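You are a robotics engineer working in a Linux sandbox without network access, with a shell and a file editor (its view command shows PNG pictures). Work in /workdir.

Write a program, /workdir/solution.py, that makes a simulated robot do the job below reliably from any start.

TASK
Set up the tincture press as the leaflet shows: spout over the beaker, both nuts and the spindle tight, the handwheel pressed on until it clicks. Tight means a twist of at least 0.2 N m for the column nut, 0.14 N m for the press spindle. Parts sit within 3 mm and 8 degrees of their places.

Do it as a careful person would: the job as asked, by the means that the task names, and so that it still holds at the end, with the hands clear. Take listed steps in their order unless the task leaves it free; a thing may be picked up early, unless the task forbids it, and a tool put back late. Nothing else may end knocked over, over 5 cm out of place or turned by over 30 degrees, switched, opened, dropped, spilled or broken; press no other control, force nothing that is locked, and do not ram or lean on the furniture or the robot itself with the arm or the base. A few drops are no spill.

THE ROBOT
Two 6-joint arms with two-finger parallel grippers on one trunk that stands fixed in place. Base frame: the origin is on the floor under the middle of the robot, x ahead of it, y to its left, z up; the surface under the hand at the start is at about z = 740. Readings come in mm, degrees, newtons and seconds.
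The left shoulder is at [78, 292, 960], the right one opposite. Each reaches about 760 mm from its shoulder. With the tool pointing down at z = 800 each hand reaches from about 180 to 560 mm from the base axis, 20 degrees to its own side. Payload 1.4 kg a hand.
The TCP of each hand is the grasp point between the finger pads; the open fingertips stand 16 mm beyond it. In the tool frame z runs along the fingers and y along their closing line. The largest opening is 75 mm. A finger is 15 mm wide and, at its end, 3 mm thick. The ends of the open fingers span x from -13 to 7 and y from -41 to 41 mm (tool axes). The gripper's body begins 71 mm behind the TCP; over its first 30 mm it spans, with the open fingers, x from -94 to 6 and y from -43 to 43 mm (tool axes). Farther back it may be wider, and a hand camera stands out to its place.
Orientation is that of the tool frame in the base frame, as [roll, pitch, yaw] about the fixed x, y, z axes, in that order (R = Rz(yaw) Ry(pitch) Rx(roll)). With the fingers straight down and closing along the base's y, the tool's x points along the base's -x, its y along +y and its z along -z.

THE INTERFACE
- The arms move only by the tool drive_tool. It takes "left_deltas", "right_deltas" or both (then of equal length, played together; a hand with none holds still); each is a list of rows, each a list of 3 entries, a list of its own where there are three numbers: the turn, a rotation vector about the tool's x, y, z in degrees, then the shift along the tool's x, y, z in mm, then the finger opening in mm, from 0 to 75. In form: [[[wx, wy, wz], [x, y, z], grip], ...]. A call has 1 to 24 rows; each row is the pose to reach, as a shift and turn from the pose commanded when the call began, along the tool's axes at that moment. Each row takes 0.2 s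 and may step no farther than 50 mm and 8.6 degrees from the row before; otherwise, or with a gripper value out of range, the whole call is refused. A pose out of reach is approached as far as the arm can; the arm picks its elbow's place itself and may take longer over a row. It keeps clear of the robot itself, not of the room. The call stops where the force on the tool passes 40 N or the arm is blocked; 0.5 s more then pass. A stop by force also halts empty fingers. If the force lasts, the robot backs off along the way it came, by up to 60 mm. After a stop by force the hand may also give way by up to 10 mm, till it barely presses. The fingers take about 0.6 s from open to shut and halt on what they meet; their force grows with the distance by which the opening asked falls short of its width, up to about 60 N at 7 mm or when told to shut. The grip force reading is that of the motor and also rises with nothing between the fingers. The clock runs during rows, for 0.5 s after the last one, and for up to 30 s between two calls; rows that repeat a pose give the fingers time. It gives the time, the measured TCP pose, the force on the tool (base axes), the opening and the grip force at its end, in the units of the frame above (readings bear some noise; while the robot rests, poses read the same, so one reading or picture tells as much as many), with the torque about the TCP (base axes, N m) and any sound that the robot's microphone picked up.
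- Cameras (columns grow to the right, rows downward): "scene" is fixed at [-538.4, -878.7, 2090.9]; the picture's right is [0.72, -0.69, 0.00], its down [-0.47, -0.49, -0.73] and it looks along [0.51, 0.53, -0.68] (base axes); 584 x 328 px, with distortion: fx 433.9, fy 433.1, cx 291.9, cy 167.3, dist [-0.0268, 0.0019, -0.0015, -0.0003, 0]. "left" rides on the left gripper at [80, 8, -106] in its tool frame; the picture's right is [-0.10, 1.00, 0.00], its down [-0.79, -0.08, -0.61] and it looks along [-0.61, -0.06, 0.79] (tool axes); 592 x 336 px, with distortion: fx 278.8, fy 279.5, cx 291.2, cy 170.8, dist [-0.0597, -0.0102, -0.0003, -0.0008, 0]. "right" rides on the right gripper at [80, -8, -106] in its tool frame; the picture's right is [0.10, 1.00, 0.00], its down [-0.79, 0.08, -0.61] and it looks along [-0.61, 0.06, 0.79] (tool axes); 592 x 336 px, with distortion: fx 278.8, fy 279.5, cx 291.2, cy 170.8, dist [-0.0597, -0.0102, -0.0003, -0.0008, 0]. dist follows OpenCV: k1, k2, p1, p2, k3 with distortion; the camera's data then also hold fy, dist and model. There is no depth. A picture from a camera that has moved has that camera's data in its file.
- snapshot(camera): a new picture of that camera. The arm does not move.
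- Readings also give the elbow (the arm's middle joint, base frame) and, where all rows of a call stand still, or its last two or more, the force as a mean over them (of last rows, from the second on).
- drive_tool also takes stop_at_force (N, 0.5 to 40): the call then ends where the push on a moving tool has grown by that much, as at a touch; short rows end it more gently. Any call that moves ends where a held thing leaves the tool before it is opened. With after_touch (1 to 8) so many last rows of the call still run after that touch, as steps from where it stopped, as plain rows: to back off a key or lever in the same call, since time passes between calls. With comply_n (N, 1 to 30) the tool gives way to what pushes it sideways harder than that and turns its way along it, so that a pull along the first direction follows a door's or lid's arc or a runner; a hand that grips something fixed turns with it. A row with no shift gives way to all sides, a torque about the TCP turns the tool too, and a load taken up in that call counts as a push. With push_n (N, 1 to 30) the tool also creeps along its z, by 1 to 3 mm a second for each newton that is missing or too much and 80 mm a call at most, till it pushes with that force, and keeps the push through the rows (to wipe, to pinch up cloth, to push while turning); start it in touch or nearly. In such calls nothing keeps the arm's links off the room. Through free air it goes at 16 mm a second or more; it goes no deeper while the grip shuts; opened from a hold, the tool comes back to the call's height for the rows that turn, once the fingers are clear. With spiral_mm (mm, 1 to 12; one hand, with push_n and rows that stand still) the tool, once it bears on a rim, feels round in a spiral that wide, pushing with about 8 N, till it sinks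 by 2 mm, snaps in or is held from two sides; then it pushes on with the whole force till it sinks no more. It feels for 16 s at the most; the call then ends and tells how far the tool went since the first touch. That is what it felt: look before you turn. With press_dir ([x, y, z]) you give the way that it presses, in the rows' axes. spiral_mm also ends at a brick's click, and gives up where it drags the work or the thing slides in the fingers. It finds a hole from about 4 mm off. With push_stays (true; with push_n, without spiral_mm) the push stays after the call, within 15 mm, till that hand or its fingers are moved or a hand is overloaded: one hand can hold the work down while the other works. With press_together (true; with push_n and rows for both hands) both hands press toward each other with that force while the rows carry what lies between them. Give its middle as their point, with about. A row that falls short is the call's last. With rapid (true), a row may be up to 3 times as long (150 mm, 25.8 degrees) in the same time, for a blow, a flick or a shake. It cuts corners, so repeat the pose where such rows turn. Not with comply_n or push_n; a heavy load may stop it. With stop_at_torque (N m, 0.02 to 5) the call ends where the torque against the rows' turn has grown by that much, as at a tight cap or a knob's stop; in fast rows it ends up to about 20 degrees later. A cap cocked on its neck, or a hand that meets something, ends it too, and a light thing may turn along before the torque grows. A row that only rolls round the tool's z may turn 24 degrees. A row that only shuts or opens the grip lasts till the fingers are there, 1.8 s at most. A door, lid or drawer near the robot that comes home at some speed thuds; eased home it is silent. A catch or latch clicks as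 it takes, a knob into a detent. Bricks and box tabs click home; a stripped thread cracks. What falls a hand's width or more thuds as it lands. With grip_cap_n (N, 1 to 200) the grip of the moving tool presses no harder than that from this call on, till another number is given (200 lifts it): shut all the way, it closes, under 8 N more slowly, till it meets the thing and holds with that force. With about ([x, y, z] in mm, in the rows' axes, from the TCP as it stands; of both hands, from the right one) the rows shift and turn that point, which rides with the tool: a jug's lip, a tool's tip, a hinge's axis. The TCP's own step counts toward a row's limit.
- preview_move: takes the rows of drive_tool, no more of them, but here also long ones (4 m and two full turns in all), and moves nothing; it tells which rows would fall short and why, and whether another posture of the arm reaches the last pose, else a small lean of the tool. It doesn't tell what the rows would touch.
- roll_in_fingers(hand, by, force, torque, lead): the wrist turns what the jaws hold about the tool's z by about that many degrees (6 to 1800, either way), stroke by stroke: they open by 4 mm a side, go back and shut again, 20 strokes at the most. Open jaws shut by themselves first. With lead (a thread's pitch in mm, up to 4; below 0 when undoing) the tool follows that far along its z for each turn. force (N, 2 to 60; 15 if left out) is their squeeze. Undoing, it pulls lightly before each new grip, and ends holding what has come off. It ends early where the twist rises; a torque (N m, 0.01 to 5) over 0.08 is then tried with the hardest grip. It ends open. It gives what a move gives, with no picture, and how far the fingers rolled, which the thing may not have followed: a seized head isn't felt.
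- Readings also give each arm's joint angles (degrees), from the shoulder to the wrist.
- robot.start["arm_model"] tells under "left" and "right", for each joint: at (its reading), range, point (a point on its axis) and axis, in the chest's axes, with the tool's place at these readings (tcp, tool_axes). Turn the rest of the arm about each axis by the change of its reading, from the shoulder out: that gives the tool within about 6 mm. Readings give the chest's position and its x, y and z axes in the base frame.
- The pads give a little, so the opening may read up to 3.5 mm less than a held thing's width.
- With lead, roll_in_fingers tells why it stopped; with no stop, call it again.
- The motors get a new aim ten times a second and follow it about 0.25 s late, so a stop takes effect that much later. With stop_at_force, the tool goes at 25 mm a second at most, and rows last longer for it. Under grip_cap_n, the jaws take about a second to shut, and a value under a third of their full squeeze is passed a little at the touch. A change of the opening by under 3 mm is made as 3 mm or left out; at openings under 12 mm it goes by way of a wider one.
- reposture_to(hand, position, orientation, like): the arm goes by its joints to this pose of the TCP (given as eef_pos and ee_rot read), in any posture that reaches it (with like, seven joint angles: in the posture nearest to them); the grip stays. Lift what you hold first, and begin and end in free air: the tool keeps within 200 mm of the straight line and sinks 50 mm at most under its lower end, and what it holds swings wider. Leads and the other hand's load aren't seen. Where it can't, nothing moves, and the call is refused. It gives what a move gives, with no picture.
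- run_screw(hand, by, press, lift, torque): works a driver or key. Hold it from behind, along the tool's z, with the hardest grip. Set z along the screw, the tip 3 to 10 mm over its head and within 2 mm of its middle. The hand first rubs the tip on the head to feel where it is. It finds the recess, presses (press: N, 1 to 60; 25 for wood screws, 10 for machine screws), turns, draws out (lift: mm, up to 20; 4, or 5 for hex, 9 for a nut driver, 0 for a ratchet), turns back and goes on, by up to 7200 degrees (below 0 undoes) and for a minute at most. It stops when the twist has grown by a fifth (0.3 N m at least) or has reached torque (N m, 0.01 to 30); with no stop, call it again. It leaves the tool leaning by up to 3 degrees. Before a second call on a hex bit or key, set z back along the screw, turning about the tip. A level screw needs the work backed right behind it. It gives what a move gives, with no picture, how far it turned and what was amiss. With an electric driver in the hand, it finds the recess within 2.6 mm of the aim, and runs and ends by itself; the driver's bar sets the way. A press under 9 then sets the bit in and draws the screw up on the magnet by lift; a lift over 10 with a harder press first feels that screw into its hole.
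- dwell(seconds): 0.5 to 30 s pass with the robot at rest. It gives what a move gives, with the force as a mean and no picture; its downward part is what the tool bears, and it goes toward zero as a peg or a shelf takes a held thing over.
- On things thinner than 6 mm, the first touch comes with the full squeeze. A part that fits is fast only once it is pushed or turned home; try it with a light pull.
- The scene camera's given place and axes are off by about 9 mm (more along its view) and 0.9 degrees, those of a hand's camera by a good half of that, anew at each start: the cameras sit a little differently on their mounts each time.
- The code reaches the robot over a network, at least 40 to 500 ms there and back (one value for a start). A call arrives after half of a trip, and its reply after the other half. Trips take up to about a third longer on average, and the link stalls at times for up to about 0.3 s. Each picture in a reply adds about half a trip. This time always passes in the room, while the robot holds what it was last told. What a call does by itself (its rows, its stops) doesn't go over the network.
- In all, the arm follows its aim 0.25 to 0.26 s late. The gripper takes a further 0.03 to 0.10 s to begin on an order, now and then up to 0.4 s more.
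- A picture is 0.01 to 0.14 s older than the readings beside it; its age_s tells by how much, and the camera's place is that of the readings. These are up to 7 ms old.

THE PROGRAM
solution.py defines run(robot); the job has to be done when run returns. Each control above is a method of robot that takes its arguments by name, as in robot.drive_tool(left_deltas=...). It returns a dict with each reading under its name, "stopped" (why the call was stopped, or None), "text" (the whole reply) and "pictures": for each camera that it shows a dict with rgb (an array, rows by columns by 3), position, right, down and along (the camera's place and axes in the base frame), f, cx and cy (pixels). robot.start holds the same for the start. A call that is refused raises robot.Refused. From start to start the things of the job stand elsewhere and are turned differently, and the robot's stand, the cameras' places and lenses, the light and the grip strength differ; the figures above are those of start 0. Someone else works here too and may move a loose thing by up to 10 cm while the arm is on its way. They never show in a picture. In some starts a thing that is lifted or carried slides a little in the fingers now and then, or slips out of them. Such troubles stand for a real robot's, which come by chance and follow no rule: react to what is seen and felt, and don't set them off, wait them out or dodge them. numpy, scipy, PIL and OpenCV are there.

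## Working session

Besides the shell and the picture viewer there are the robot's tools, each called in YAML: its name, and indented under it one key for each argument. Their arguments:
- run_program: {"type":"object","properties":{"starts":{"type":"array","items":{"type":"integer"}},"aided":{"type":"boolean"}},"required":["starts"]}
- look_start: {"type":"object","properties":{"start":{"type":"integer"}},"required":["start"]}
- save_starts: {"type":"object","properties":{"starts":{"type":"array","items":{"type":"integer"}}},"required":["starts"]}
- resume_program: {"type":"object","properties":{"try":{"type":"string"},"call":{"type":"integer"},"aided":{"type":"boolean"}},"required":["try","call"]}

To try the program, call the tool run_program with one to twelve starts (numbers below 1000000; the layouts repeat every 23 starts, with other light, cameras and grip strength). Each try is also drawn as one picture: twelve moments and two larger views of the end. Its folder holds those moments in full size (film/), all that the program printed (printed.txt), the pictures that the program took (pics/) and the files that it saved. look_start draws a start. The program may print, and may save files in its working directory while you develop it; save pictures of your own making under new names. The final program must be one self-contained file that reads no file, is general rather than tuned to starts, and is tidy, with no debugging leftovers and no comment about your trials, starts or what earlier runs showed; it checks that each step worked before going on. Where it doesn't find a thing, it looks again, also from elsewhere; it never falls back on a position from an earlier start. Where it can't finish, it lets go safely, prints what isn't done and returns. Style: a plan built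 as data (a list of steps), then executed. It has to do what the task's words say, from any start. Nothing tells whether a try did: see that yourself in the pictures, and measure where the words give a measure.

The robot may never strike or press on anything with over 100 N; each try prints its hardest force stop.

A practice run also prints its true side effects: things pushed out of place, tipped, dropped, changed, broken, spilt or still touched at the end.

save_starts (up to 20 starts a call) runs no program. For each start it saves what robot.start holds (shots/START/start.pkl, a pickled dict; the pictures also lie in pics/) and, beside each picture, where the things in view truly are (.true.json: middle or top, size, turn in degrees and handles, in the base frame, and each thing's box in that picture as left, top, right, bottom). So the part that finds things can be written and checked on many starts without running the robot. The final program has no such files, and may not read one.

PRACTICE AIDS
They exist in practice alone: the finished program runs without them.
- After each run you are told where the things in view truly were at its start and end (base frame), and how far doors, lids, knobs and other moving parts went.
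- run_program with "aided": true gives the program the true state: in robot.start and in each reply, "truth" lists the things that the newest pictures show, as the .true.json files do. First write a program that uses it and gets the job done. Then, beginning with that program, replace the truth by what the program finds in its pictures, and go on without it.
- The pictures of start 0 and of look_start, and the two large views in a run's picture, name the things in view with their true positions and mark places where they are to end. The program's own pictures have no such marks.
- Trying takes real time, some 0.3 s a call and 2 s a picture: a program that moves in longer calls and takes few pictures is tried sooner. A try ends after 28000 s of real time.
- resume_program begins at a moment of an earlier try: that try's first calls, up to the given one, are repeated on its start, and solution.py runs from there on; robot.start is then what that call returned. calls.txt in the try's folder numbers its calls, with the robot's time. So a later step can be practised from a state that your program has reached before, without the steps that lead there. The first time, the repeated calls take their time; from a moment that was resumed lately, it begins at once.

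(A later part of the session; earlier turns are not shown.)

```bash
cd /workdir && cat src/e_arms.py src/f_planning.py src/g_worker.py
```

```text
# ---------------------------------------------------------------- the arms

STICTION = np.array([0.5, 1.2, 1.05, 1.15, 0.78, 0.72])
DRAG = np.array([0.25, 0.7, 0.65, 0.7, 0.5, 0.5])
SAG = np.array([0, 0.15, 0.15, 0, 0, 0])
STIFFNESS = np.radians([80.0, 80, 80, 10, 10, 10])
ROWS = 24


class Setback(Exception):
    """A step did not turn out as meant."""


def read_joints(reply, side):
    R = Rotation.from_euler("xyz", reply[side + "_ee_rot"], degrees=True).as_matrix()
    return solve(side, pose(R, reply[side + "_eef_pos"]))


def row_length(A, B, shift, turn):
    angle = np.degrees(np.arccos(np.clip(((A[..., :3, :3] * B[..., :3, :3]).sum((-1, -2)) - 1) / 2, -1, 1)))
    return np.maximum(norm(A[..., :3, 3] - B[..., :3, 3]) / shift, angle / turn)


class Arm:
    """One arm. Poses given to it are true ones; it allows for its joints' offsets and friction."""

    def __init__(self, robot, side, belief):
        self.robot, self.side, self.belief = robot, side, belief
        self.offset, self.droop = np.zeros(6), np.zeros(6)
        self.stance = Stance(self, read_joints(robot.start, side), robot.start[side + "_opening"])
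        self.aim, self.grip = self.stance.joints, 75.0
        self.nominal = inverse(self.stance.tool()) @ picture_pose(robot.start["pictures"][side])
        self.mount = Mount(self.nominal)
        self.other = self.held = None
        belief.reset(self, offset_prior(side))
        belief.reset(self.stance, PLAY)
        belief.reset(self.mount, (0.5, 0.5, 0.7, 0.3, 0.3, 0.3))

    def nudge(self, step):
        self.offset = self.offset + step

    @property
    def pose(self):
        return self.stance.tool()

    @property
    def joints(self):
        return self.stance.joints

    @property
    def opening(self):
        return self.stance.opening

    @property
    def sag(self):
        """How far the joints rest beyond their aims, under the arm's weight and its load's."""
        load = 0 if self.held is None else self.strain(self.held.middle, -UP * HANDLING[self.held.kind].weight)
        return SAG + self.droop + load

    @property
    def friction(self):
        """The shoulder's friction grows with the reach."""
        reach = norm(self.pose[:2, 3] - shoulder(self.side)[:2])
        return np.array([1, 0.55 + reach / 900, 1, 1, 1, 1])

    def take_in(self, reply):
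        old, self.stance = self.stance, Stance(self, read_joints(reply, self.side), reply[self.side + "_opening"])
        self.belief.follow(old, self.stance)

    def joints_for(self, T):
        q = solve(self.side, T)
        if np.min(slack(q)) < -5:
            raise Setback("a pose is out of reach")
        return q - self.offset - self.stance.play

    def regain(self, q):
        """Gives the arm a known aim."""
        T = forward(self.side, q)
        self.take_in(self.robot.reposture_to(
            hand=self.side, position=T[:3, 3].tolist(),
            orientation=Rotation.from_matrix(T[:3, :3]).as_euler("xyz", degrees=True).tolist()))
        self.aim = q

    def pace(self, waypoints, shift=45.0, turn=8.0):
        """Joint angles row by row along waypoints, easing in and out."""
        fine = np.vstack([waypoints[0]] + [np.linspace(a, b, 2 + int(np.abs(b - a).max() / 3))[1:]
                                           for a, b in zip(waypoints, waypoints[1:])])
        poses = forward(self.side, fine)
        covered = np.r_[0, np.cumsum(row_length(poses[:-1], poses[1:], shift, turn) + 1e-6)]
        steps = np.ones(math.ceil(covered[-1]) + (covered[-1] > 2))
        if covered[-1] > 2:
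            steps[[0, -1]] = 0.5
        marks = np.cumsum(steps) / steps.sum() * covered[-1]
        return list(np.array([np.interp(marks, covered, column) for column in fine.T]).T)

    def line(self, poses, shift=20.0, turn=8.0):
        """Rows that take the tool along straight lines through the poses."""
        path = [self.pose]
        for B in poses:
            A, n = path[-1], 1 + int(row_length(path[-1], B, 15, 4))
            path += [between(A, B, (k + 1) / n) for k in range(n)]
        return self.pace(self.joints_for(np.array(path)), shift, turn)

    def led(self, rows):
        """Rows whose aims lead each moving joint by its friction."""
        rates = np.diff([self.joints] + rows, axis=0)
        return list(rows - self.sag + DRAG * self.friction * np.clip(rates / 0.15, -1, 1))

    def shaken(self, q, size=1.6, rows=12):
        """Rows that shake the joints less and less, so that friction holds none of them off its aim."""
        swings = np.linspace(size, 0.7, rows) * np.cos(np.arange(rows) * math.pi / 2)
        return list(q - self.sag + np.outer(np.r_[swings, 0], STICTION * self.friction * [1, 1, -1, 1, 1, 1]))

    def strain(self, about, force=(0, 0, 0), torque=(0, 0, 0)):
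        """How far the aim must lie beyond the soft joints for the tool to give a force (N) and torque (N m)."""
        J = twists(self.side, self.stance.true_joints(), about)
        return (np.degrees(J[:3]).T @ force / 1000 + J[3:].T @ torque) / STIFFNESS

    def wrench(self, about):
        """The force and torque that the tool gives, from how far the joints lag."""
        J = twists(self.side, self.stance.true_joints(), about)
        return np.linalg.solve(np.vstack([np.degrees(J[:3]) / 1000, J[3:]]).T,
                               (self.aim + self.sag - self.joints) * STIFFNESS)

    def run(self, rows, grips=None, **options):
        """Plays rows of joint angles, with an opening for each or one for all."""
        return drive({self: (rows, grips)}, **options)

    def glide(self, *poses, speed=20.0, grip=None):
        rows = self.led(self.line(poses, speed))
        return self.run(rows + rows[-1:], grip)

    def settle(self, *poses, speed=20.0, size=1.6, grip=None):
        """Goes to a pose in free air as exactly as the arm can."""
        rows = self.line(poses, speed)
        self.run(self.led(rows) + self.shaken(rows[-1], size), grip)
        return self.joints - rows[-1]

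    def jaws(self, opening, rows=4, **options):
        return self.run([self.aim] * rows, opening, **options)

    def look(self):
        picture = self.robot.snapshot(camera=self.side)["pictures"][self.side]
        self.stance.joints = solve(self.side, picture_pose(picture) @ inverse(self.nominal))
        view = View(picture, self.stance)
        view.cover_robot(self.other.stance)
        return view


def drive(moves, **options):
    """Plays rows for one arm or both. Returns the replies' text."""
    plans = {}
    for arm, (rows, grips) in moves.items():
        grips = np.broadcast_to(arm.grip if grips is None else grips, len(rows))
        plan, last = [], arm.aim
        for q, grip in zip(rows, grips):
            q = np.clip(q, LOW + 0.3, HIGH - 0.3)
            n = max(1, math.ceil(row_length(forward(arm.side, last), forward(arm.side, q), 49, 8.5)))
            n += n > 1
            plan += [(last + (q - last) * (k + 1) / n, float(np.clip(grip, 0, 75))) for k in range(n)]
            last = q
        plans[arm] = plan
    count = max(map(len, plans.values()))
    text = ""
    for first in range(0, count, ROWS):
        deltas = {}
        for arm, plan in plans.items():
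            part = (plan + plan[-1:] * (count - len(plan)))[first:first + ROWS]
            back = inverse(forward(arm.side, arm.aim))
            steps = [(back @ forward(arm.side, q), grip) for q, grip in part]
            deltas[arm.side + "_deltas"] = [[rotvec(D[:3, :3]).tolist(), D[:3, 3].tolist(), grip] for D, grip in steps]
            arm.aim, arm.grip = part[-1]
        reply = arm.robot.drive_tool(**deltas, **options)
        text += reply["text"]
        for arm in plans:
            arm.take_in(reply)
        if reply["stopped"]:
            for arm in plans:
                arm.aim = arm.joints
            raise Setback(reply["stopped"])
    return text


# ---------------------------------------------------------------- grips and free paths

ANY_TURN = np.arange(0, 360, 7.5)
PAD = np.array([[7.0, 0, -10], [7, 0, 16], [-8, 0, 16], [-29, 0, -10]])
PITCHES = np.arange(-20.0, 61, 5)


def pinch(tip_height, rise, pitches=PITCHES, at=(0.0, 0.0), yaw=0.0):
    """Hand poses with the tips at a height and the pads' middle, `rise` higher, on a vertical line."""
    hands = hand_pose(np.zeros(3), 0, pitches)
    rim = apply(hands, np.vstack([np.linspace(a, b, 60) for a, b in zip(PAD, np.roll(PAD, 1, 0))]))
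    lowest = rim[..., 2].min(1)
    across = np.ma.masked_where(np.abs(rim[..., 2] - lowest[:, None] - rise) > 0.5, rim[..., 0])
    places = np.c_[-(across.min(1) + across.max(1)).data / 2, 0 * lowest, tip_height - lowest]
    return pose(rot_z(yaw), [*at, 0]) @ shifted(hands, places)


@dataclass
class Handling:
    """How a kind of part is held: hand poses in its frame, and the turns that leave it looking the same."""
    grips: np.ndarray
    width: float
    force: float = 30.0
    weight: float = 0.4
    turns: tuple = tuple(ANY_TURN)
    gap: float = 20.0
    release: float = 10.0
    resting: np.ndarray = field(default_factory=pose)


HANDLING = {
    "beaker": Handling(pinch(18, 8), 40, force=12),
    "pan": Handling(np.vstack([pinch(7, 7, PITCHES[::2], 37.3 * heading(a)[:2], a + way)
                               for a in range(-45, 226, 15) for way in (90, -90)]), 1.5, turns=(0,), gap=22, release=13),
    "plate": Handling(pinch(2.5, 4), 53, gap=18, release=5),
    "basket": Handling(pinch(45, 8), 58, force=20, gap=17),
    "herb": Handling(pinch(32, 6), 48, force=6, weight=0.2),
    "piston": Handling(pinch(15, 6), 21.6),
    "block": Handling(pinch(6, 8), 44),
    "bar": Handling(np.vstack([pinch(3, 7, at=(x, 0)) for x in (0, 22, -22, 40, -40)]), 30, force=60, weight=1.0,
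                    turns=(0, 180)),
    "nut": Handling(pinch(3, 6), 28, force=60, weight=0.3),
    "spindle": Handling(np.vstack([hand_pose(65.5 * UP, yaw, way * np.arange(30.0, 141, 7.5)) @ pose(p=[2, 0, -8])
                                   for yaw, way in ((0, 1), (180, -1))]), 26,
                        force=60, weight=0.9, resting=pose(rot_y(-83), [0, 0, 6.5]) @ pose(rot_z(180))),
    "wheel": Handling(pinch(4, 7), 58, force=60, gap=17),
}


def backed_off(T, by):
    """Hand poses drawn back and up, so that what was between the fingers stays in view."""
    return shifted(T, by * unit(0.5 * UP - T[..., :3, 2]))


class Room:
    """Judges postures and paths by their distance from the things, the table and the robot itself."""

    def __init__(self, things):
        self.things, self.beyond = things, None

    def mark_free(self):
        """Unknown furniture may stand anywhere but between the robot and the parts."""
        unknown = np.ones((200, 200), np.uint8)
        for thing in self.things:
            points = apply(thing.pose, thing.shape.skin)[:, :2]
            for side in SIGN if abs(thing.position[1]) < 150 else ["left" if thing.position[1] > 0 else "right"]:
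                corners = np.vstack([points, shoulder(side)[:2], [0, 0]])
                cv2.fillConvexPoly(unknown, cv2.convexHull((corners[:, ::-1] / 10 + [100, 50]).astype(np.int32)), 0)
        self.beyond = 10 * cv2.distanceTransform(unknown, cv2.DIST_L2, 3)

    def outside(self, points):
        cells = np.clip(points[..., :2] / 10 + [50, 100], 0, 199).astype(int)
        return self.beyond[cells[..., 0], cells[..., 1]]

    @staticmethod
    def gaps(points, radii, shape, T):
        """Per posture, the least distance of the balls from a shape."""
        near = norm(points - apply(T, shape.middle)) - radii < shape.radius + 40
        found = np.full(near.shape, 40.0)
        found[near] = shape.distance(apply(inverse(T), points[near])) - np.broadcast_to(radii, near.shape)[near]
        return found.min(-1)

    def clearances(self, side, q, opening, skip=(), load=None):
        """Per posture: the distances from the table, from unknown furniture, the platform and each thing."""
        points, radii = arm_balls(side, q, opening)
        if load is not None:
            points = np.concatenate([points, apply(forward(side, q), load)], -2)
            radii = np.r_[radii, np.zeros(len(load))]
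        points, height = points.astype(np.float32), points[..., 2] - radii - TABLE
        room = np.maximum(70 + 0.45 * height - self.outside(points) - radii, height - 280)
        return np.stack([height.min(-1), room.min(-1), self.gaps(points[:, 6:], radii[6:], PLATFORM, pose()) - 8]
                        + [self.gaps(points, radii, thing.shape, thing.pose)
                           for thing in self.things if thing not in skip and not isinstance(thing.parent, Arm)], -1)

    def costs(self, side, stages, skip=()):
        """How awkward each candidate is. A stage is the candidates' hand poses, an opening and what is carried."""
        shape = stages[0][0].shape[:-2]
        postures = [solve(side, hands).reshape(-1, 6) for hands, _ in stages]
        least = np.min([slack(q) for q in postures], 0)
        costs = np.where(least > 4, 3 * np.exp(-least / 6) + ((postures[0][:, 4] - 90) / 70) ** 2, np.inf)
        open_ones = np.flatnonzero(np.isfinite(costs))
        for part in np.array_split(open_ones, 1 + len(open_ones) // 300) if len(open_ones) else ():
            gaps = np.min([self.clearances(side, q[part], opening, skip) for q, (_, opening) in zip(postures, stages)], 0)
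            costs[part] += 2 * np.exp(-np.maximum(gaps[:, 2:], 0) / 6).sum(1) + np.maximum(-gaps[:, 1], 0) / 15
            costs[part[(gaps[:, 0] < 0.5) | (gaps[:, 2:].min(1) < 0.5)]] = np.inf
        return costs.reshape(shape)

    def table_costs(self, side, thing, places, grips):
        """For each place and grip: taking the thing from the table or setting it down."""
        hands, handling = places[:, None] @ grips, HANDLING[thing.kind]
        opening = min(75, handling.width + handling.gap)
        return self.costs(side, [(T, opening) for T in (hands, raised(hands, 20), backed_off(hands, 35),
                                                        backed_off(hands, 70))], [thing])

    def seat_costs(self, side, thing, seats, grips, rise):
        """For each seat and grip: lowering the thing from `rise` above it and drawing the hand back."""
        hands, handling = seats[:, None] @ grips, HANDLING[thing.kind]
        opening = min(75, handling.width + handling.release)
        stages = (hands, raised(hands, rise), backed_off(hands, 15), backed_off(hands, 30))
        return self.costs(side, [(T, opening) for T in stages], [thing])

    def margins(self, arm, q, opening):
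        load = None if arm.held is None else apply(arm.held.local, arm.held.shape.skin)
        gaps = self.clearances(arm.side, q, opening, load=load)
        gaps[:, 1] += 40
        own, radii = arm_balls(arm.side, q, opening)
        other, other_radii = arm_balls(arm.other.side, arm.other.stance.true_joints(), arm.other.opening)
        big, other_big = radii > 5, other_radii > 5
        apart = norm(own[:, big, None] - other[other_big]) - radii[big, None] - other_radii[other_big]
        return np.minimum(gaps.min(1), apart.min((1, 2)) - 15)

    def vantage(self, arm, points):
        """A posture from which the arm's camera sees the points, from another side than the other hand's does."""
        target, other = points.mean(0), arm.other
        azimuth, elevation, distance, aside, below = grid(np.arange(0, 360, 15.0), [10, 22, 36], [230, 280, 350, 450],
                                                          [-22, 0, 22], [0, 14]).T
        eyes = target + distance[:, None] * (rot_z(azimuth) @ rot_y(-elevation))[..., 0]
        hands = hand_pose(np.zeros(3), azimuth + 180 + aside, 52 - elevation - below)
        q = solve(arm.side, shifted(hands, eyes - apply(hands, arm.mount.local[:3, 3])))
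        across = np.abs(heading(azimuth - bearing(apply(other.pose, other.mount.local[:3, 3]) - target))[:, 1])
        costs = distance / 250 / (0.3 + across) + elevation / 150 + np.exp(-slack(q) / 6) + norm(q - arm.joints) / 600
        order = [k for k in np.argsort(costs) if slack(q[k]) > 5][:240]
        balls, radii = arm_balls(other.side, other.stance.true_joints(), other.opening)
        best = (np.inf, None)
        for k in order:
            if costs[k] < best[0] and self.margins(arm, q[k][None], 75)[0] > 15:
                rays = unit(eyes[k] - points)[:, None]
                to_balls = balls - points[:, None]
                along = np.clip((to_balls * rays).sum(-1), 0, distance[k])
                hidden = (norm(to_balls - along[..., None] * rays) < 0.8 * radii + 3).any(1)
                for thing in self.things:
                    to_local = inverse(thing.pose)
                    hidden |= thing.shape.hides(apply(to_local, eyes[k]), apply(to_local, points + 16 * rays[:, 0]))
                best = min(best, (costs[k] + 3 * hidden.mean(), k))
        return None if best[1] is None else q[best[1]]

    def route(self, arm, goal, opening):
        """The shortest of some paths through the joints' space that keeps clear of everything."""
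        start = arm.stance.true_joints()
        ends = forward(arm.side, np.array([start, goal]))[:, :3, 3]
        at_ends = np.minimum(self.margins(arm, np.array([start, goal]), opening), 30)
        lifts = np.array([[0, a, b, -a - b, 0, 0] for a, b in (
            (0, 0), (-8, 4), (-12, 0), (-18, 10), (-22, 0), (0, -14), (-12, -14), (-32, 22), (-35, 5), (-55, 30),
            (-55, 10), (-25, -20), (-75, 40))])
        nodes = [np.clip(q + lifts, LOW + 3, HIGH - 3) for q in (start, goal)]
        nodes[0][0], nodes[1][0] = start, goal

        @functools.lru_cache(maxsize=None)
        def shortfall(a, b):
            qa, qb = nodes[a[0]][a[1]], nodes[b[0]][b[1]]
            q = np.linspace(qa, qb, 2 + int(np.abs(qb - qa).max() / 2.5))
            wanted = np.minimum((at_ends + 0.2 * norm(forward(arm.side, q)[:, None, :3, 3] - ends)).min(1), 33) - 4
            return (wanted - self.margins(arm, q, opening)).max()

        def waypoints(path):
            return [nodes[end][k] for end, k in path]

        def flaw(path):
            worst = 0.0
            for leg in (0, 2, 1):
                worst = max(worst, shortfall(path[leg], path[leg + 1]) if worst < 12 else 0)
            return worst

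        paths = [((0, 0), (0, a), (1, b), (1, 0)) for a in range(len(lifts)) for b in range(len(lifts))]
        paths.sort(key=lambda path: norm(np.diff(waypoints(path), axis=0)).sum())
        best = next((path for path in paths if flaw(path) <= 0), None) or min(paths, key=flaw)
        if flaw(best) >= 12:
            raise Setback("no free path")
        return np.array(waypoints(best))


# ---------------------------------------------------------------- looking, fetching, seating

def turns_of(thing):
    return pose(rot_z(np.array(HANDLING[thing.kind].turns, float)))


def best_of(costs):
    return np.unravel_index(costs.argmin(), costs.shape)


class Worker:
    def __init__(self, robot):
        self.belief = Belief()
        self.things = self.belief.things
        self.room = Room(self.things)
        self.arms = [Arm(robot, side, self.belief) for side in SIGN]
        self.arms[0].other, self.arms[1].other = self.arms[::-1]

    def see(self, arms, *wanted, guesses=None):
        """Takes pictures and updates the wanted things, then whatever else shows well."""
        self.views = [arm.look() for arm in arms]
        found = [self.belief.match(self.views, thing, 0.35, guesses if thing is wanted[-1] else None) for thing in wanted]
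        for thing in self.things:
            if thing not in wanted and min(norm(thing.middle - view.camera()[:3, 3]) for view in self.views) < 420:
                self.belief.match(self.views, thing, 0.6)
        return all(found)

    def travel(self, arm, goal, opening=None):
        """Takes the arm to a pose or a posture along a free path."""
        q = solve(arm.side, goal) if goal.ndim == 2 else goal
        path = self.room.route(arm, q, arm.opening if opening is None else max(opening, arm.opening))
        rows = arm.led(arm.pace(path - arm.offset - arm.stance.play))
        arm.run(rows + rows[-1:], opening)

    def park(self, arm):
        q = np.array([-25.0, -22, 62, 86, 90, 0]) + [0, 0, 0, 0, 0, 0]
        q = solve(arm.side, hand_pose(shoulder(arm.side) + [190, 70 * SIGN[arm.side], 70], 20 * SIGN[arm.side], 10))
        if norm(q - arm.joints) > 15:
            self.travel(arm, q)

    def places_of(self, thing):
        return thing.pose @ (np.eye(4)[None] if thing.kind == "spindle" else turns_of(thing))

    def pick(self, arm, thing, grip):
        handling = HANDLING[thing.kind]
        self.park(arm.other)
        self.travel(arm, backed_off(thing.pose @ grip, 70), min(75, handling.width + handling.gap))
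        self.belief.loosen(thing, 3 * ON_TABLE)
        if not self.see([arm], thing):
            raise Setback(f"the {thing.kind} is not where it was")
        arm.glide(backed_off(thing.pose @ grip, 22))
        self.see([arm], thing)
        arm.glide(thing.pose @ grip, speed=8)
        if norm(arm.pose[:3, 3] - (thing.pose @ grip)[:3, 3]) > 2:
            arm.settle(thing.pose @ grip)
        self.see([arm], thing)
        arm.jaws(0, 5, grip_cap_n=handling.force)
        local = inverse(arm.pose) @ thing.pose
        local[1, 3] = inverse(grip)[1, 3]
        self.belief.put(thing, arm, local, (1.5, 1.5, 1, 2, 2, 2))
        arm.held = thing
        arm.glide(raised(arm.pose, 20), backed_off(raised(arm.pose, 20), 30), speed=15)
        swings = [inverse(arm.pose) @ turned(thing.pose, angle, arm.pose[:3, 3]) for angle in span(30, 5)]
        return self.see([arm], thing, guesses=swings if thing.kind == "pan" else None)

    def let_go(self, arm, parent, local, spread):
        thing, handling = arm.held, HANDLING[arm.held.kind]
        arm.jaws(min(75, handling.width + handling.release), 3)
        self.belief.put(thing, parent, local, spread)
        arm.held = None
        arm.glide(backed_off(arm.pose, 30), speed=10)

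    def set_down(self, arm, place):
        thing = arm.held
        self.travel(arm, raised(place @ inverse(thing.local), 30))
        self.see([arm], thing)
        arm.settle(raised(place @ inverse(thing.local), -1), speed=8)
        T = thing.pose
        self.let_go(arm, None, pose(place[:3, :3], [*T[:2, 3], place[2, 3]]), 3 * ON_TABLE)
        self.see([arm], thing)

    def free_spots(self, thing):
        """Places on the table, known to be there, with room around them."""
        others = [t for t in self.things if t is not thing]
        hull = cv2.convexHull(np.array([t.position[:2] for t in self.things], np.float32))
        spots = np.array([[x, y, TABLE + 5] for x, y in grid(np.arange(260.0, 620, 30), span(600, 30))
                          if cv2.pointPolygonTest(hull, (x, y), True) > -5])
        gap = np.min([t.shape.distance(apply(inverse(t.pose), spots)) for t in others], 0)
        gap -= norm(np.maximum(thing.shape.high, -thing.shape.low)[:2]) if thing.kind != "spindle" else 60
        far = np.max([norm(spots[:, :2] - shoulder(side)[:2]) for side in SIGN], 0)
        order = np.argsort(np.maximum(far, 430) - 4 * np.minimum(gap, 50))
        return [spots[k] for k in order if gap[k] > 8][:6]

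    def fetch(self, thing, seats, rise):
        """Gets the thing into a hand that can seat it, by way of a free spot on the table where need be."""
        handling = HANDLING[thing.kind]
        grips = handling.grips
        for _ in range(3):
            places = self.places_of(thing)
            take = np.array([self.room.table_costs(arm.side, thing, places, grips) for arm in self.arms])
            give = np.array([self.room.seat_costs(arm.side, thing, seats, grips, rise).min(0) for arm in self.arms])
            costs, via = take + give[:, None], None
            if costs.min() > take.min() + give.min() + 1.5 or np.isinf(costs.min()):
                for x, y, _ in self.free_spots(thing):
                    stops = on_table(x, y, np.arange(0, 360, 20.0)) @ handling.resting
                    there = np.array([self.room.table_costs(arm.side, thing, stops, grips) for arm in self.arms])
                    onward = there + (there + give[:, None]).min((0, 2))[:, None] + 1.5
                    if len(handling.turns) > 2 and thing.kind != "spindle":
                        onward = there + (there + give[:, None]).min() + 1.5
                    total = take + onward.min(1)[:, None]
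                    if total.min() < costs.min():
                        a, _, g = best_of(total)
                        costs, via = total, stops[onward[a, :, g].argmin()]
            if np.isinf(costs.min()):
                raise Setback(f"no way to take the {thing.kind}")
            a, k, g = best_of(costs)
            arm, grip = self.arms[a], inverse(thing.pose) @ places[k] @ grips[g]
            self.pick(arm, thing, grip)
            if via is None:
                return arm
            self.set_down(arm, via @ inverse(grip @ inverse(grips[g])))
        raise Setback(f"could not bring the {thing.kind} within reach")
```

```bash
cd /workdir && cat dev/exp.py dev/x5.py dev/x5a.py dev/x4.py; cat dev/ld.py dev/sh.py dev/nt.sh dev/dr.py dev/truth.py
```

```text
import pickle,traceback,time
np.set_printoptions(precision=1,suppress=True,linewidth=200)
KIND={'press base':'base','small beaker':'beaker','drip pan':'pan','drain plate':'plate','press basket':'basket','herb bundle':'herb','press piston':'piston','pressure block':'block','crossbar':'bar','column nut':'nut','press spindle':'spindle','handwheel':'wheel','screw rest':'rest'}
OUT=open('notes.txt','w')
def note(*a): print(*a,file=OUT,flush=True)
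class W: k=0;tag='';w=None
class Spy:
    def __init__(s,r): s.r=r;s.start=r.start;s.Refused=r.Refused;s.n=0;s.truth={};s.t=0;s.last=[];s.rep=r.start;s.see(r.start)
    def see(s,rep):
        tr=rep.get('truth') or []
        if isinstance(tr,dict):tr=tr.get('things',[])
        s.last=[t for t in tr if t['name'] in KIND] or s.last
        for t in tr:
            if t['name'] in KIND:s.truth[(t['name'],tuple(t['centre'][:2]))]=t
    def __getattr__(s,name):
        def f(**k):
            rep=getattr(s.r,name)(**k);s.n+=1;s.see(rep);s.t=rep.get('time_s',s.t)
            if name!='snapshot':s.rep=rep
            extra=[l for l in rep['text'].split('\n') if l and not l.startswith(('left','right','time_s','chest'))]
            if extra and name!='snapshot':note('  #',s.n,name,' | '.join(extra)[:400])
            return rep
        return f
def true_things(tr):
    o=[]
    for t in tr:
        k=KIND[t['name']];x,y,z=t['centre'];yaw=t['yaw'];T=on_table(x,y,yaw)
        if k=='pan':T=T@pose(p=[0,11.6,0])
        if k=='spindle':T=pose(rot_z(yaw)@rot_y(-83),[x,y,751])@pose(rot_z(180),[0,0,-42.5])
        o.append(Thing(k,T))
    return o
def align(V,things):
    for a in {v.arm for v in V}:
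        q0=np.array([0.,16,82,82,90,0]);B=np.linalg.inv(twists(a.side,q0,forward(a.side,q0)[:3,3]))
        G=grid([0],span(3,3),[0],span(4.5,.9),span(3.6,.9),span(9,1))@B.T;sc=np.zeros(len(G))
        for v in V:
            d=[(t.pose,*v.outline(t,things)) for t in things if v.arm is a]
            if not sum(len(x[1]) for x in d):continue
            P=np.vstack([apply(x[0],x[1]) for x in d]);D=np.vstack([x[2]@x[0][:3,:3].T for x in d]);k=1+len(P)//80;P=P[::k];D=D[::k];uv,n,m=v.linearise(inverse(v.camera()),P,D)
            pts,ax,_=chain(a.side,v.stance.true_joints());Jp=-np.radians(np.cross(ax[None],P[:,None]-pts[None]));Ju=np.einsum('nji,nik->njk',Jp,m)
            sc+=k*v.edge_score(uv+np.einsum('sj,njk->snk',G,Ju),n,2.5).sum(1)
        a.offset=a.offset+G[sc.argmax()]
def overlay(v,things,S=2,gam=.7):
    im=cv2.resize((255*(v.rgb/255.)**gam).astype(np.uint8),None,fx=S,fy=S,interpolation=cv2.INTER_CUBIC)
    for t in things:
        P,D,w=v.outline(t,things)
        if not len(P):continue
        T=t.pose;uv,n,m=v.linearise(inverse(v.camera()),apply(T,P),D@T[:3,:3].T);d,c=v.find_edges(uv,n,w,2)
        for p,ok in zip(uv,(c>.2)&(np.abs(d)<1.2)):cv2.circle(im,tuple(((p+.5)*S-.5).round().astype(int).tolist()),1,(0,255,0) if ok else (255,0,0),-1)
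    return im[::-1,::-1]
def keyname(k):
    w=W.w
    return None if k is None else ('t',w.things.index(k)) if isinstance(k,Thing) else ('a',k.side) if isinstance(k,Arm) else ('s',k.arm.side) if isinstance(k,Stance) else ('m',[a.side for a in w.arms if a.mount is k][0])
def keep(tag,views):
    w=W.w;n=W.r.n
    for v in views:cv2.imwrite(f'o{n:03d}_{tag}_{v.arm.side[0]}.jpg',overlay(v,w.things)[...,::-1])
    pickle.dump(dict(tag=tag,n=n,cams=[(v.arm.side,v.camera(),v.stance.joints) for v in views],arms={a.side:(a.offset,a.mount.local,a.nominal,a.stance.joints,a.stance.play,a.stance.opening,a.aim,a.grip,a.droop,keyname(a.held)) for a in w.arms},things=[(t.kind,t.local,keyname(t.parent),t.pose) for t in w.things],keys=[keyname(k) for k in w.belief.keys],P=w.belief.P,beyond=w.room.beyond.astype(np.float16),truth=W.r.last),open(f's{n:03d}.pkl','wb'))
def tell(t):
    c=t.middle if t.kind!='pan' else apply(t.pose,[0,-11.6,11]);tr=sorted([x for x in W.r.last if KIND[x['name']]==t.kind],key=lambda x:norm(x['centre']-c))
    return f'{t.kind} s{t.support:.2f} '+(f"err{c-tr[0]['centre']} t{tilt_of(t.pose):.1f}/{tr[0]['tilt']}" if tr else '')
_see=Worker.see
def see(self,arms,*wanted,**k):
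    r=_see(self,arms,*wanted,**k);keep(W.tag or 'see',self.views);note('see #',W.r.n,W.tag,arms[0].side[0],*[tell(t) for t in wanted]);return r
Worker.see=see
def setup(robot):
    W.r=r=Spy(robot);W.w=w=Worker(r);L,R=w.arms;V=[]
    for a in w.arms:
        p=a.pose[:3,3];p[2]=max(p[2],995);a.regain(solve(a.side,hand_pose(p,0,8 if p[2]<1010 else 15)))
    for pair in (((337,460,-30,0),(337,-140,-30,0)),((380,300,-35,3),(380,-380,-60,8)),((260,330,10,0),(280,-340,0,0)),((337,140,25,0),(337,-460,30,0))):
        drive({a:(a.pace(np.array([a.aim,q]))+[q],None) for a,(x,y,yaw,pit) in zip(w.arms,pair) for q in [solve(a.side,hand_pose([x,y,1000],yaw,pit))]})
        V+=[L.look(),R.look()]
    for a in w.arms:a.mount.local=find_mount([v for v in V if v.arm is a],a.nominal)
    for i,v in enumerate(V):v.cover_robot(V[i^1].stance)
    for t in true_things(r.truth.values()):w.belief.put(t,None,t.local,2*ON_TABLE)
    align(V,w.things);B=w.belief
    for v in V[:-2]:B.reset(v.stance,PLAY)
    for a in w.arms:B.reset(a,.1*offset_prior(a.side))
    for rep in range(2):
        for t in sorted(w.things,key=lambda t:-t.shape.radius):B.match(V,t)
    for v in V[:-2]:B.forget(v.stance)
    for a in w.arms:B.P[B.block(a),B.block(a)]+=.3*offset_prior(a.side)*0+np.eye(6)*.1
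    w.room.mark_free();note('offsets',L.offset,R.offset,*[tell(t) for t in w.things]);keep('survey',V[-2:])
    return w
def restore(robot,path):
    d=pickle.load(open(path,'rb'));W.r=r=Spy(robot);r.n=d['n'];W.w=w=Worker.__new__(Worker);w.belief=B=Belief();w.things=B.things;w.room=Room(w.things);w.room.beyond=d['beyond'].astype(np.float32);w.arms=[];K={None:None}
    w.things+=[Thing(k,l) for k,l,o,_ in d['things']]
    for i,t in enumerate(w.things):K['t',i]=t
    for h in SIGN:
        a=Arm.__new__(Arm);a.robot=r;a.side=h;a.belief=B;a.offset,m,a.nominal,j,play,op,a.aim,a.grip,a.droop,held=d['arms'][h];a.mount=Mount(m);a.stance=Stance(a,j,op,play);a.held=K[held];w.arms.append(a);K['a',h]=a;K['s',h]=a.stance;K['m',h]=a.mount
    w.arms[0].other,w.arms[1].other=w.arms[::-1]
    for t,x in zip(w.things,d['things']):t.parent=K[x[2]]
    B.keys=[K[k] for k in d['keys']];B.P=d['P'];return w
def get(k,i=0): return [t for t in W.w.things if t.kind==k][i]
def st(a,tag,T=None):
    rep=W.r.rep;note(' ',tag,'#',W.r.n,'t',W.r.t,a.side[0],'at',a.pose[:3,3],'' if T is None else f'err {a.pose[:3,3]-T[:3,3]}','defl',a.aim+a.sag-a.joints,'W',a.wrench(a.pose[:3,3]).round(2).tolist(),'open',a.stance.opening,rep[a.side+'_grasp_force'])
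def guard(f):
    def run(robot):
        try:f(robot)
        except Exception:note(traceback.format_exc());print('EXC')
    return run
_drive=drive;LOG=open('drives.pkl','wb')
def drive(moves,**k):
    pre={a:(a.joints,a.aim) for a in moves}
    try:return _drive(moves,**k)
    finally:
        for a in moves:pickle.dump(dict(n=W.r.n,side=a.side,before=pre[a],rows=np.array(moves[a][0]),after=a.joints,held=a.held and a.held.kind,by=traceback.extract_stack()[-3].name),LOG);LOG.flush()
def rel(t,seat):
    D=inverse(seat)@t.pose;return D[:3,3],rotvec(D[:3,:3])
def tr(t):
    c=sorted([x for x in W.r.last if KIND[x['name']]==t.kind],key=lambda x:norm(x['centre']-t.middle))
    return (c[0]['centre'][2],c[0]['yaw'],c[0]['tilt']) if c else None
def fmt(t,seat):
    p,r=rel(t,seat);return f'rel {p} {r[:2]} s{t.support:.2f} {tr(t)}'
def quiet(self,arms,*wanted,**k):
    r=_see(self,arms,*wanted,**k);keep(W.tag or 'see',self.views);return r
def watch(w,arm,pts):
    o=arm.other;q=w.room.vantage(o,pts)
    if q is None:note('no vantage');return [arm]
    w.travel(o,q,75);return [arm,o]
def marks(base,seat,entry,xs=(0,)):
    return apply(base.pose@seat,grid(xs,[0],entry+np.array([-12,-4,4,12,20.])))
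def enter(w,arm,t,seat,entry,near,xs=(0,),sink=3,F=4):
    base=get('base');S=lambda:base.pose@seat;goal=lambda h:raised(S(),h)@inverse(t.local)
    w.travel(arm,goal(entry+14));eyes=watch(w,arm,marks(base,seat,entry,xs));look=lambda:quiet(w,eyes,base,*near,t)
    look();note(' #',W.r.n,'hover',fmt(t,S()),'pitch',round(180-tilt_of(arm.pose)))
    for trial in range(4):
        for k in range(4):
            e=arm.settle(goal(entry+5),speed=8);look();p,r=rel(t,S());err=max(norm((apply(t.pose,np.array([x,0,0.]))-apply(S(),np.array([x,0,0.])))[:2]) for x in xs)
            note(' #',W.r.n,'settle',e.round(2).tolist(),fmt(t,S()))
            if p[2]>entry+2:arm.droop=arm.droop+.5*e
            if err<1.1+.2*k:break
        J=twists(arm.side,arm.stance.true_joints(),t.position);d=(p[2]-entry+4)/-J[2,1];q=arm.aim.copy();q[1]=arm.joints[1]+d-arm.sag[1]+STICTION[1]*arm.friction[1]+.3
        arm.run(list(np.linspace(arm.aim,q,6)[1:])+[q]);look();note(' #',W.r.n,'touch',fmt(t,S()),'lag',(arm.aim+arm.sag-arm.joints))
        for f in (F,):
            q=arm.joints_for(goal(entry-sink))+arm.strain(t.position,(0,0,-f));arm.run(list(np.linspace(arm.aim,q,3)[1:])+arm.shaken(q,1.3));look();note(' #',W.r.n,'press',f,fmt(t,S()),'lag',(arm.aim+arm.sag-arm.joints))
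        if rel(t,S())[0][2]<entry-sink+1.5 or t.kind in('nut','wheel'):return eyes
        arm.glide(goal(entry+7),speed=8)
    raise Setback('not in')
def sweeps(w,arm,t,T,grips,opening):
    ang=np.arange(0,360,7.5);H=(T@pose(rot_z(ang)))[:,None]@grips;c=w.room.costs(arm.side,[(H,opening)],[t]);best=None
    for g in range(len(grips)):
        ok=c[:,g]<min(c.min()+3,8)
        for i in range(48):
            n=0
            while n<19 and ok[(i+n)%48]:n+=1
            if n:
                sc=n-np.mean([c[(i+j)%48,g] for j in range(n)])
                if best is None or sc>best[0]:best=(sc,g,i*7.5,(i+n-1)*7.5)
    return best[1:]
def stroke(arm,t,T,grip,a,b,F,turn=7):
    rows=arm.line([T@pose(rot_z(x))@grip for x in np.linspace(a,b,13)[1:]],shift=35,turn=turn);axis=T[:3,3]+grip[2,3]*UP
    J=[twists(arm.side,q+arm.offset,axis) for q in rows]
    rows=[q+np.degrees(j[:3]).T@(0,0,-F)/1000/STIFFNESS for q,j in zip(arm.led(rows),J)];return rows+rows[-1:]
def screw(w,arm,t,seat,entry,near,limit,force):
    base=get('base');h=HANDLING[t.kind];grip=inverse(t.local);z=rel(t,base.pose@seat)[0][2];S=lambda:base.pose@raised(seat,z)
    hi=rel(t,base.pose@seat)[1][2];_,lo,top=sweeps(w,arm,t,S(),grip[None],h.width+12);lo=hi-min((hi-lo)%360,150);total=0;tight=0;pitch=None
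    w.park(arm.other)
    for k in range(limit):
        arm.run(stroke(arm,t,S(),grip,hi,lo,4 if k<3 else 1.5));axis=S()[:3,3]+grip[2,3]*UP
        lag=rotvec(arm.pose[:3,:3]@(S()@pose(rot_z(lo))@grip)[:3,:3].T)[2];wr=arm.wrench(axis);tq=W.r.rep[arm.side+'_torque'];total+=hi-lo;zh=(arm.pose@inverse(grip))[2,3]-(base.pose@seat)[2,3]
        if k==0:quiet(w,[arm],base,*near,t);note(' #',W.r.n,'first',fmt(t,base.pose@seat))
        arm.run([arm.joints-arm.sag]*4,[0,0,h.width+12,h.width+12]);w.belief.put(t,base,raised(seat,zh if k==0 else z),(.3,.3,2,1,1,1));arm.held=None
        a=lo
        if k==0:
            grips=pinch(3,6,np.arange(0,91,10.)) if t.kind=='nut' else pinch(59,7,np.arange(0,91,10.));old=grip
            g,lo,hi=sweeps(w,arm,t,raised(S(),-6 if t.kind=='nut' else -20),grips,h.width+12);grip=grips[g];note('   regrip pitch',g*10,lo,hi)
            arm.glide(backed_off(arm.pose,30),speed=10);w.travel(arm,backed_off(S()@pose(rot_z(hi))@grip,30));quiet(w,[arm],base,*near,t);arm.glide(S()@pose(rot_z(hi))@grip,speed=10)
        else:arm.run(stroke(arm,t,S(),grip,lo,hi,0,8))
        quiet(w,[arm],base,*near,t);z=rel(t,base.pose@seat)[0][2]
        note(f' #{W.r.n} stroke {k} total {total:.0f} lag {lag:.1f} Tz {wr[5]:.2f} {tq[2]} F',wr[:3],f'zh {zh:.1f}',fmt(t,base.pose@seat));tight+=lag>2.2 and k>0
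        if z>entry+3 or tr(t) and tr(t)[2]>12:raise Setback('off')
        if k<2 or tight>1:arm.settle(S()@pose(rot_z(hi))@grip)
        if tight>1:break
        arm.jaws(0,3,grip_cap_n=force)
    return grip,S(),hi
def wind(w,arm,t,S,torques):
    arm.jaws(0,4,grip_cap_n=60);axis=S[:3,3]+[0,0,arm.pose[2,3]-S[2,3]]
    for tq in torques:
        for rep in range(2):
            y0=arm.pose;q=arm.joints+arm.strain(axis,torque=(0,0,-tq));arm.run(list(np.linspace(arm.aim,q-arm.sag,3)[1:])+arm.shaken(q,1.2,6))
            note(' #',W.r.n,'wind',tq,'turned',rotvec(arm.pose[:3,:3]@y0[:3,:3].T),'Tz',arm.wrench(axis)[5].round(2),W.r.rep[arm.side+'_torque'])
    quiet(w,[arm],t);note('   ',tr(t))
    arm.run([arm.joints-arm.sag]*3);arm.jaws(HANDLING[t.kind].width+12,3);arm.glide(backed_off(arm.pose,30),speed=10)
def do_bar(w,bush):
    base=get('base');t=get('bar');W.tag='bar';seat=pose(p=(0,22,178.5));h=HANDLING['bar']
    if bush:h.grips=np.vstack([pinch(17.6,2.2,PITCHES[2::2],yaw=a) for a in range(30,151,15)]);h.width=27
    arm=w.fetch(t,base.pose@seat@turns_of(t),36);note('  in hand',t.local[:3,3],'open',arm.opening,tr(t))
    if abs(arm.opening-h.width)>4:raise Setback('empty')
    c=w.room.seat_costs(arm.side,t,base.pose@seat@turns_of(t),inverse(t.local)[None],36)[:,0];seat=seat@turns_of(t)[c.argmin()]
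    eyes=enter(w,arm,t,seat,26.5,[],(-72,72),6)
    for k in range(3):
        z=rel(t,base.pose@seat)[0][2]
        rows=arm.line([base.pose@seat@inverse(t.local)],4);s=arm.strain(t.position,(0,0,-3-2*k));arm.run([q+s for q in arm.led(rows)]+arm.shaken(rows[-1]+s,1.3));quiet(w,eyes,base,t);note(' #',W.r.n,'down',fmt(t,base.pose@seat))
        if rel(t,base.pose@seat)[0][2]<1.5:break
    arm.run([arm.joints-arm.sag]*2);w.let_go(arm,base,inverse(base.pose)@t.pose,(2,2,2,2,2,2));quiet(w,eyes,base,t);note(' #',W.r.n,'placed',fmt(t,base.pose@seat))
    if rel(t,base.pose@seat)[0][2]>2:raise Setback('bar high')
def do_thread(w,t,p,entry,n,torques):
    base=get('base');W.tag=t.kind;seat=pose(p=p);arm=w.fetch(t,base.pose@seat@turns_of(t),entry+14);note('  in hand',t.local[:3,3],'open',arm.opening)
    _,lo,hi=sweeps(w,arm,t,base.pose@raised(seat,entry),inverse(t.local)[None],HANDLING[t.kind].width+12);note('  sweep',lo,hi)
    enter(w,arm,t,seat@pose(rot_z(hi-7)),entry,[get('bar')]);grip,S,hi=screw(w,arm,t,seat,entry,[get('bar')],n,20);wind(w,arm,t,S,torques)
def do_wheel(w):
    base=get('base');t=get('wheel');W.tag='wheel';sp=get('spindle');seat=pose(p=(0,22,(inverse(base.pose)@sp.pose)[2,3]+73));seats=base.pose@seat@turns_of(t)
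    arm=w.fetch(t,seats,26);c=w.room.seat_costs(arm.side,t,seats,inverse(t.local)[None],26)[:,0];seat=seat@turns_of(t)[c.argmin()]
    eyes=enter(w,arm,t,seat,12,[get('bar'),sp]);goal=lambda:raised(base.pose@seat,max(0,rel(t,base.pose@seat)[0][2]-2))@inverse(t.local)
    for f in (7,11,15,20,25,30):
        q=arm.joints_for(goal())+arm.strain(t.position,(0,0,-f));txt=arm.run(list(np.linspace(arm.aim,q,6)[1:])+arm.shaken(q,1.2,6));quiet(w,eyes,base,t);note(' #',W.r.n,'press',f,fmt(t,base.pose@seat),W.r.rep[arm.side+'_ft_force'])
        if 'click' in txt:break
    q=arm.joints-arm.sag;arm.run(list(np.linspace(arm.aim,q,6)[1:])+[q]);w.let_go(arm,base,inverse(base.pose)@t.pose,(2,2,2,2,2,2));quiet(w,eyes,base,t);note(' #',W.r.n,'placed',fmt(t,base.pose@seat))
def refind(w):
    for t in w.things:
        if t.parent is None:
            c=[x for x in true_things(W.r.last) if x.kind==t.kind]
            if c and t.kind!='nut' and norm(c[0].middle-t.middle)>12:note('moved',t.kind);w.belief.put(t,None,c[0].local,2*ON_TABLE)
@guard
def run(robot):
    w=setup(robot);base=get('base');bush=base.position[0]>520 or abs(base.position[1]+225)<25
    note('bush',bush)
    for k in range(2):
        try:do_bar(w,bush);break
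        except Setback as e:
            if 'not where' not in str(e) or k:raise
            refind(w)
    nuts=sorted([x for x in w.things if x.kind=='nut'],key=lambda x:x.position[0])
    cols=sorted(COLUMNS,key=lambda c:apply(base.pose,np.r_[c,0])[0])
    do_thread(w,nuts[0],(*cols[0],196.3),8.7,22,(.3,.45,.6,.8,1.1))
    do_thread(w,get('spindle'),(0,22,170),30.5,36,(.25,.4))
    do_wheel(w)
def rel(t,seat):
    D=inverse(seat)@t.pose;return D[:3,3],rotvec(D[:3,:3])
def tr(k): return [(x['centre'],x['yaw'],x['tilt']) for x in W.r.last if KIND[x['name']]==k]
def lower(w,arm,t,seat,entry,near,to=0):
    base=get('base');goal=lambda h:raised(base.pose@seat,h)@inverse(t.local)
    w.travel(arm,goal(entry+10));w.see([arm],base,*near,t);note('  rel',*rel(t,base.pose@seat))
    for k in range(4):
        arm.settle(goal(entry+3),speed=8);w.see([arm],base,*near,t);e=rel(t,base.pose@seat);note('  rel',*e)
        if norm(e[0][:2])<.9:break
    arm.settle(goal(to),speed=3,size=1.2);st(arm,'down');w.see([arm],base,*near,t);note('  rel',*rel(t,base.pose@seat),tr(t.kind))
def press(w,arm,t,seat,F,near,size=1.6):
    base=get('base');q=arm.joints_for(base.pose@seat@inverse(t.local))+arm.strain(t.position,(0,0,-F))
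    arm.run([q]+arm.shaken(q,size));st(arm,f'press{F}');w.see([arm],base,*near,t);note('  rel',*rel(t,base.pose@seat),tr(t.kind))
def sweep(w,arm,t,seat,grip,rise):
    c=w.room.seat_costs(arm.side,t,seat@turns_of(t),grip[None],rise)[:,0];ok=c<c.min()+2;i=j=c.argmin()
    while ok[(i-1)%48] and j-i<16:i-=1
    while ok[(j+1)%48] and j-i<16:j+=1
    return i*7.5,j*7.5
def screw(w,arm,t,seat,lo,hi,near,strokes,F=3):
    base=get('base');grip=inverse(t.local);h=HANDLING[t.kind];z=(inverse(base.pose@seat)@t.pose)[2,3];tight=0
    for k in range(strokes):
        hand=lambda a:base.pose@raised(seat,z)@pose(rot_z(a))@grip
        rows=arm.line([hand(a) for a in np.linspace(hi,lo,9)[1:]],turn=6);axis=(base.pose@raised(seat,z))[:3,3]+8*UP
        rows=[q+arm.strain(axis,(0,0,-F)) for q in arm.led(rows)];arm.run(rows+rows[-1:]);lag=rotvec(arm.pose[:3,:3]@hand(lo)[:3,:3].T)[2];wr=arm.wrench(axis)
        arm.run([arm.joints-arm.sag]*2)
        arm.jaws(h.width+12,3);w.belief.put(t,base,raised(seat,z),(1,1,2,2,2,1));arm.held=None
        arm.glide(*[hand(a) for a in np.linspace(lo,hi,9)[1:]]);w.see([arm],base,*near,t);e=rel(t,base.pose@seat);z=e[0][2]
        note(f'  stroke {k} lag {lag:.1f} W',wr,'rel',*e,tr(t.kind));tight+=lag>2.2
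        if tight>1:break
        arm.settle(hand(hi));arm.jaws(0,3)
    if arm.opening<h.width+3:arm.jaws(h.width+12,3)
    arm.glide(backed_off(arm.pose,30),speed=10)
@guard
def run(robot):
    w=setup(robot);base=get('base');t=bar=get('bar');W.tag='bar';seat=pose(p=(0,22,178.5));seats=base.pose@seat@turns_of(t)
    arm=w.fetch(t,seats,36);note('  in hand',t.local[:3,3],'pitch',180-tilt_of(arm.pose))
    c=w.room.seat_costs(arm.side,t,seats,inverse(t.local)[None],36)[:,0];seat=seat@turns_of(t)[c.argmin()]
    lower(w,arm,t,seat,26.5,[],20);press(w,arm,t,raised(seat,18),3,[]);arm.glide(base.pose@seat@inverse(t.local),speed=3);press(w,arm,t,seat,4,[])
    w.let_go(arm,base,inverse(base.pose)@t.pose,(2,2,2,2,2,2));w.see([arm],base,t);note('  placed',*rel(t,base.pose@seat),tr('bar'))
    nuts=sorted([x for x in w.things if x.kind=='nut'],key=lambda x:x.position[0])
    for t,p,entry,n in ((nuts[0],(72,22,196.3),9,14),(get('spindle'),(0,22,168),33,30)):
        W.tag=t.kind;seat=pose(p=p);arm=w.fetch(t,base.pose@seat@turns_of(t),entry+10);note('  in hand',t.local[:3,3],tilt_of(inverse(t.local)))
        lo,hi=sweep(w,arm,t,base.pose@seat,inverse(t.local),entry+10);note('  sweep',lo,hi);S=seat@pose(rot_z(hi))
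        lower(w,arm,t,S,entry,[bar],entry-4)
        if t.kind=='spindle':arm.glide(base.pose@raised(S,14)@inverse(t.local),speed=3)
        press(w,arm,t,raised(S,max(0,rel(t,base.pose@S)[0][2]-1) if t.kind=='nut' else 13),3,[bar]);screw(w,arm,t,seat,lo,hi,[bar],n)
    w.park(arm)
from off import *
def picfile(run,n):
    snaps=[int(l.split()[0]) for l in open(f'/workdir/runs/{run}/calls.txt') if 'snapshot' in l]
    pics=sorted([f for f in glob.glob(f'/workdir/runs/{run}/pics/*.png') if 'scene' not in f and not f.split('/')[-1].startswith('000')],key=lambda f:int(f.split('/')[-1].split('_')[0]))
    return pics[snaps.index(n)-len(snaps)]
def state(run,n):
    d=pickle.load(open(f'/workdir/runs/{run}/s{n:03d}.pkl','rb'));arms={}
    for h in SIGN:
        a=Arm.__new__(Arm);a.side=h;a.offset,m,a.nominal,j,play,op,a.aim,a.grip,a.droop,held=d['arms'][h];a.mount=Mount(m);a.stance=Stance(a,j,op,play);arms[h]=a
    things=[Thing(k,l) for k,l,o,_ in d['things']];K={None:None,**{('t',i):t for i,t in enumerate(things)}}
    for h,a in arms.items():K['a',h]=a;K['s',h]=a.stance;K['m',h]=a.mount;a.held=K[d['arms'][h][-1]];a.other=arms['left' if h=='right' else 'right']
    for t,x in zip(things,d['things']):t.parent=K[x[2]]
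    B=Belief();B.things+=things;B.keys=[K[k] for k in d['keys']];B.P=d['P'];V=[]
    for i,(h,_,_) in enumerate(d['cams']):
        v=View(load(picfile(run,n-len(d["cams"])+1+i)),arms[h].stance);v.cover_robot(arms[h].other.stance);V.append(v)
    B.truth=d['truth'];B.arms=arms;B.get=lambda k,i=0:[t for t in things if t.kind==k][i]
    return B,V
import sys,glob,cv2,numpy as np
# usage: sh.py run cols scale crop(w,h) n1 n2 ... ; prefix p for raw picture
run=sys.argv[1];cols=int(sys.argv[2]);S=float(sys.argv[3]);w,h=map(int,sys.argv[4].split(','));ims=[]
for a in sys.argv[5:]:
    r=run
    if '/' in a:r,a=a.split('/')
    off=(0,0)
    if '@' in a:a,o=a.split('@');off=tuple(map(int,o.split(',')))
    if a[0]=='p':
        from ld import picfile;f=picfile(r,int(a[1:]));im=cv2.imread(f);im=cv2.resize((255*(im/255.)**.7).astype(np.uint8),None,fx=2,fy=2,interpolation=cv2.INTER_CUBIC)[::-1,::-1]
    else:
        side=a[-1] if a[-1] in 'lr' else '';f=sorted(glob.glob(f'/workdir/runs/{r}/o{int(a.rstrip("lr")):03d}_*{side}.jpg'))[0];im=cv2.imread(f)
    H,W=im.shape[:2];x=int(np.clip(W//2-w+off[0],0,W-2*w));y=int(np.clip(H//2-h+off[1],0,H-2*h));im=cv2.resize(im[y:y+2*h,x:x+2*w],None,fx=S/2,fy=S/2,interpolation=cv2.INTER_AREA if S<2 else cv2.INTER_CUBIC)
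    cv2.putText(im,a,(3,14),0,.5,(0,255,255),1);ims.append(im)
ims+=[0*ims[0]]*(-len(ims)%cols);cv2.imwrite('/workdir/tmp/a.png',np.vstack([np.hstack(ims[i:i+cols]) for i in range(0,len(ims),cols)]))
# usage: nt.sh run-prefix starts... ; compact notes
p=$1; shift
for s in "$@"; do echo "== $s"; grep -v '^offsets\|^see #\|^  File\|^    \S\|^     *[~^]\|^Traceback' runs/${p}_start$s/notes.txt | sed 's/np.float64//g;s/  */ /g;s/\[ /[/g' | cut -c1-${C:-170}; done
import sys;sys.path.insert(0,'dev')
from off import *
def drives(run):
    h=open(f'runs/{run}/drives.pkl','rb');D=[]
    while 1:
        try:D.append(pickle.load(h))
        except EOFError:return D
if __name__=='__main__':
    for d in drives(sys.argv[1]):
        if int(sys.argv[2])<=d['n']<=int(sys.argv[3]):print(d['n'],d['side'][0],d['by'],len(d['rows']),'q',d['after'].round(1),'lag',(d['rows'][-1]-d['after']).round(1))
import json,glob,numpy as np
from PIL import Image
KIND={'press base':'base','small beaker':'beaker','drip pan':'pan','drain plate':'plate','press basket':'basket','herb bundle':'herb','press piston':'piston','pressure block':'block','crossbar':'bar','column nut':'nut','press spindle':'spindle','handwheel':'wheel','screw rest':'rest','leaflet':'leaflet'}
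LEAF={0:(698,-18,-90),2:(791,173,-91),3:(794,-17,-88),5:(819,276,-88),8:(751,-132,-94),11:(772,-92,-96),13:(766,-229,-93),20:(793,128,-86)}
def truth(s):
    s%=23;T={}
    for c in ('scene','left','right'):
        for t in json.load(open(f'/workdir/shots/{s}/pics/000_{c}.true.json'))['things']:
            if t['name'] in KIND:T[(t['name'],tuple(t['centre']))]=(KIND[t['name']],t['centre'][0],t['centre'][1],t['yaw'])
    o=list(T.values())
    if s==19:o.append(('rest',588,-450,-90))
    if s in LEAF and not any(t[0]=='leaflet' for t in o):o.append(('leaflet',*LEAF[s]))
    return o
def load(f):
    d=json.load(open(f[:-4]+'.json'));d['rgb']=np.array(Image.open(f).convert('RGB'));return d
```

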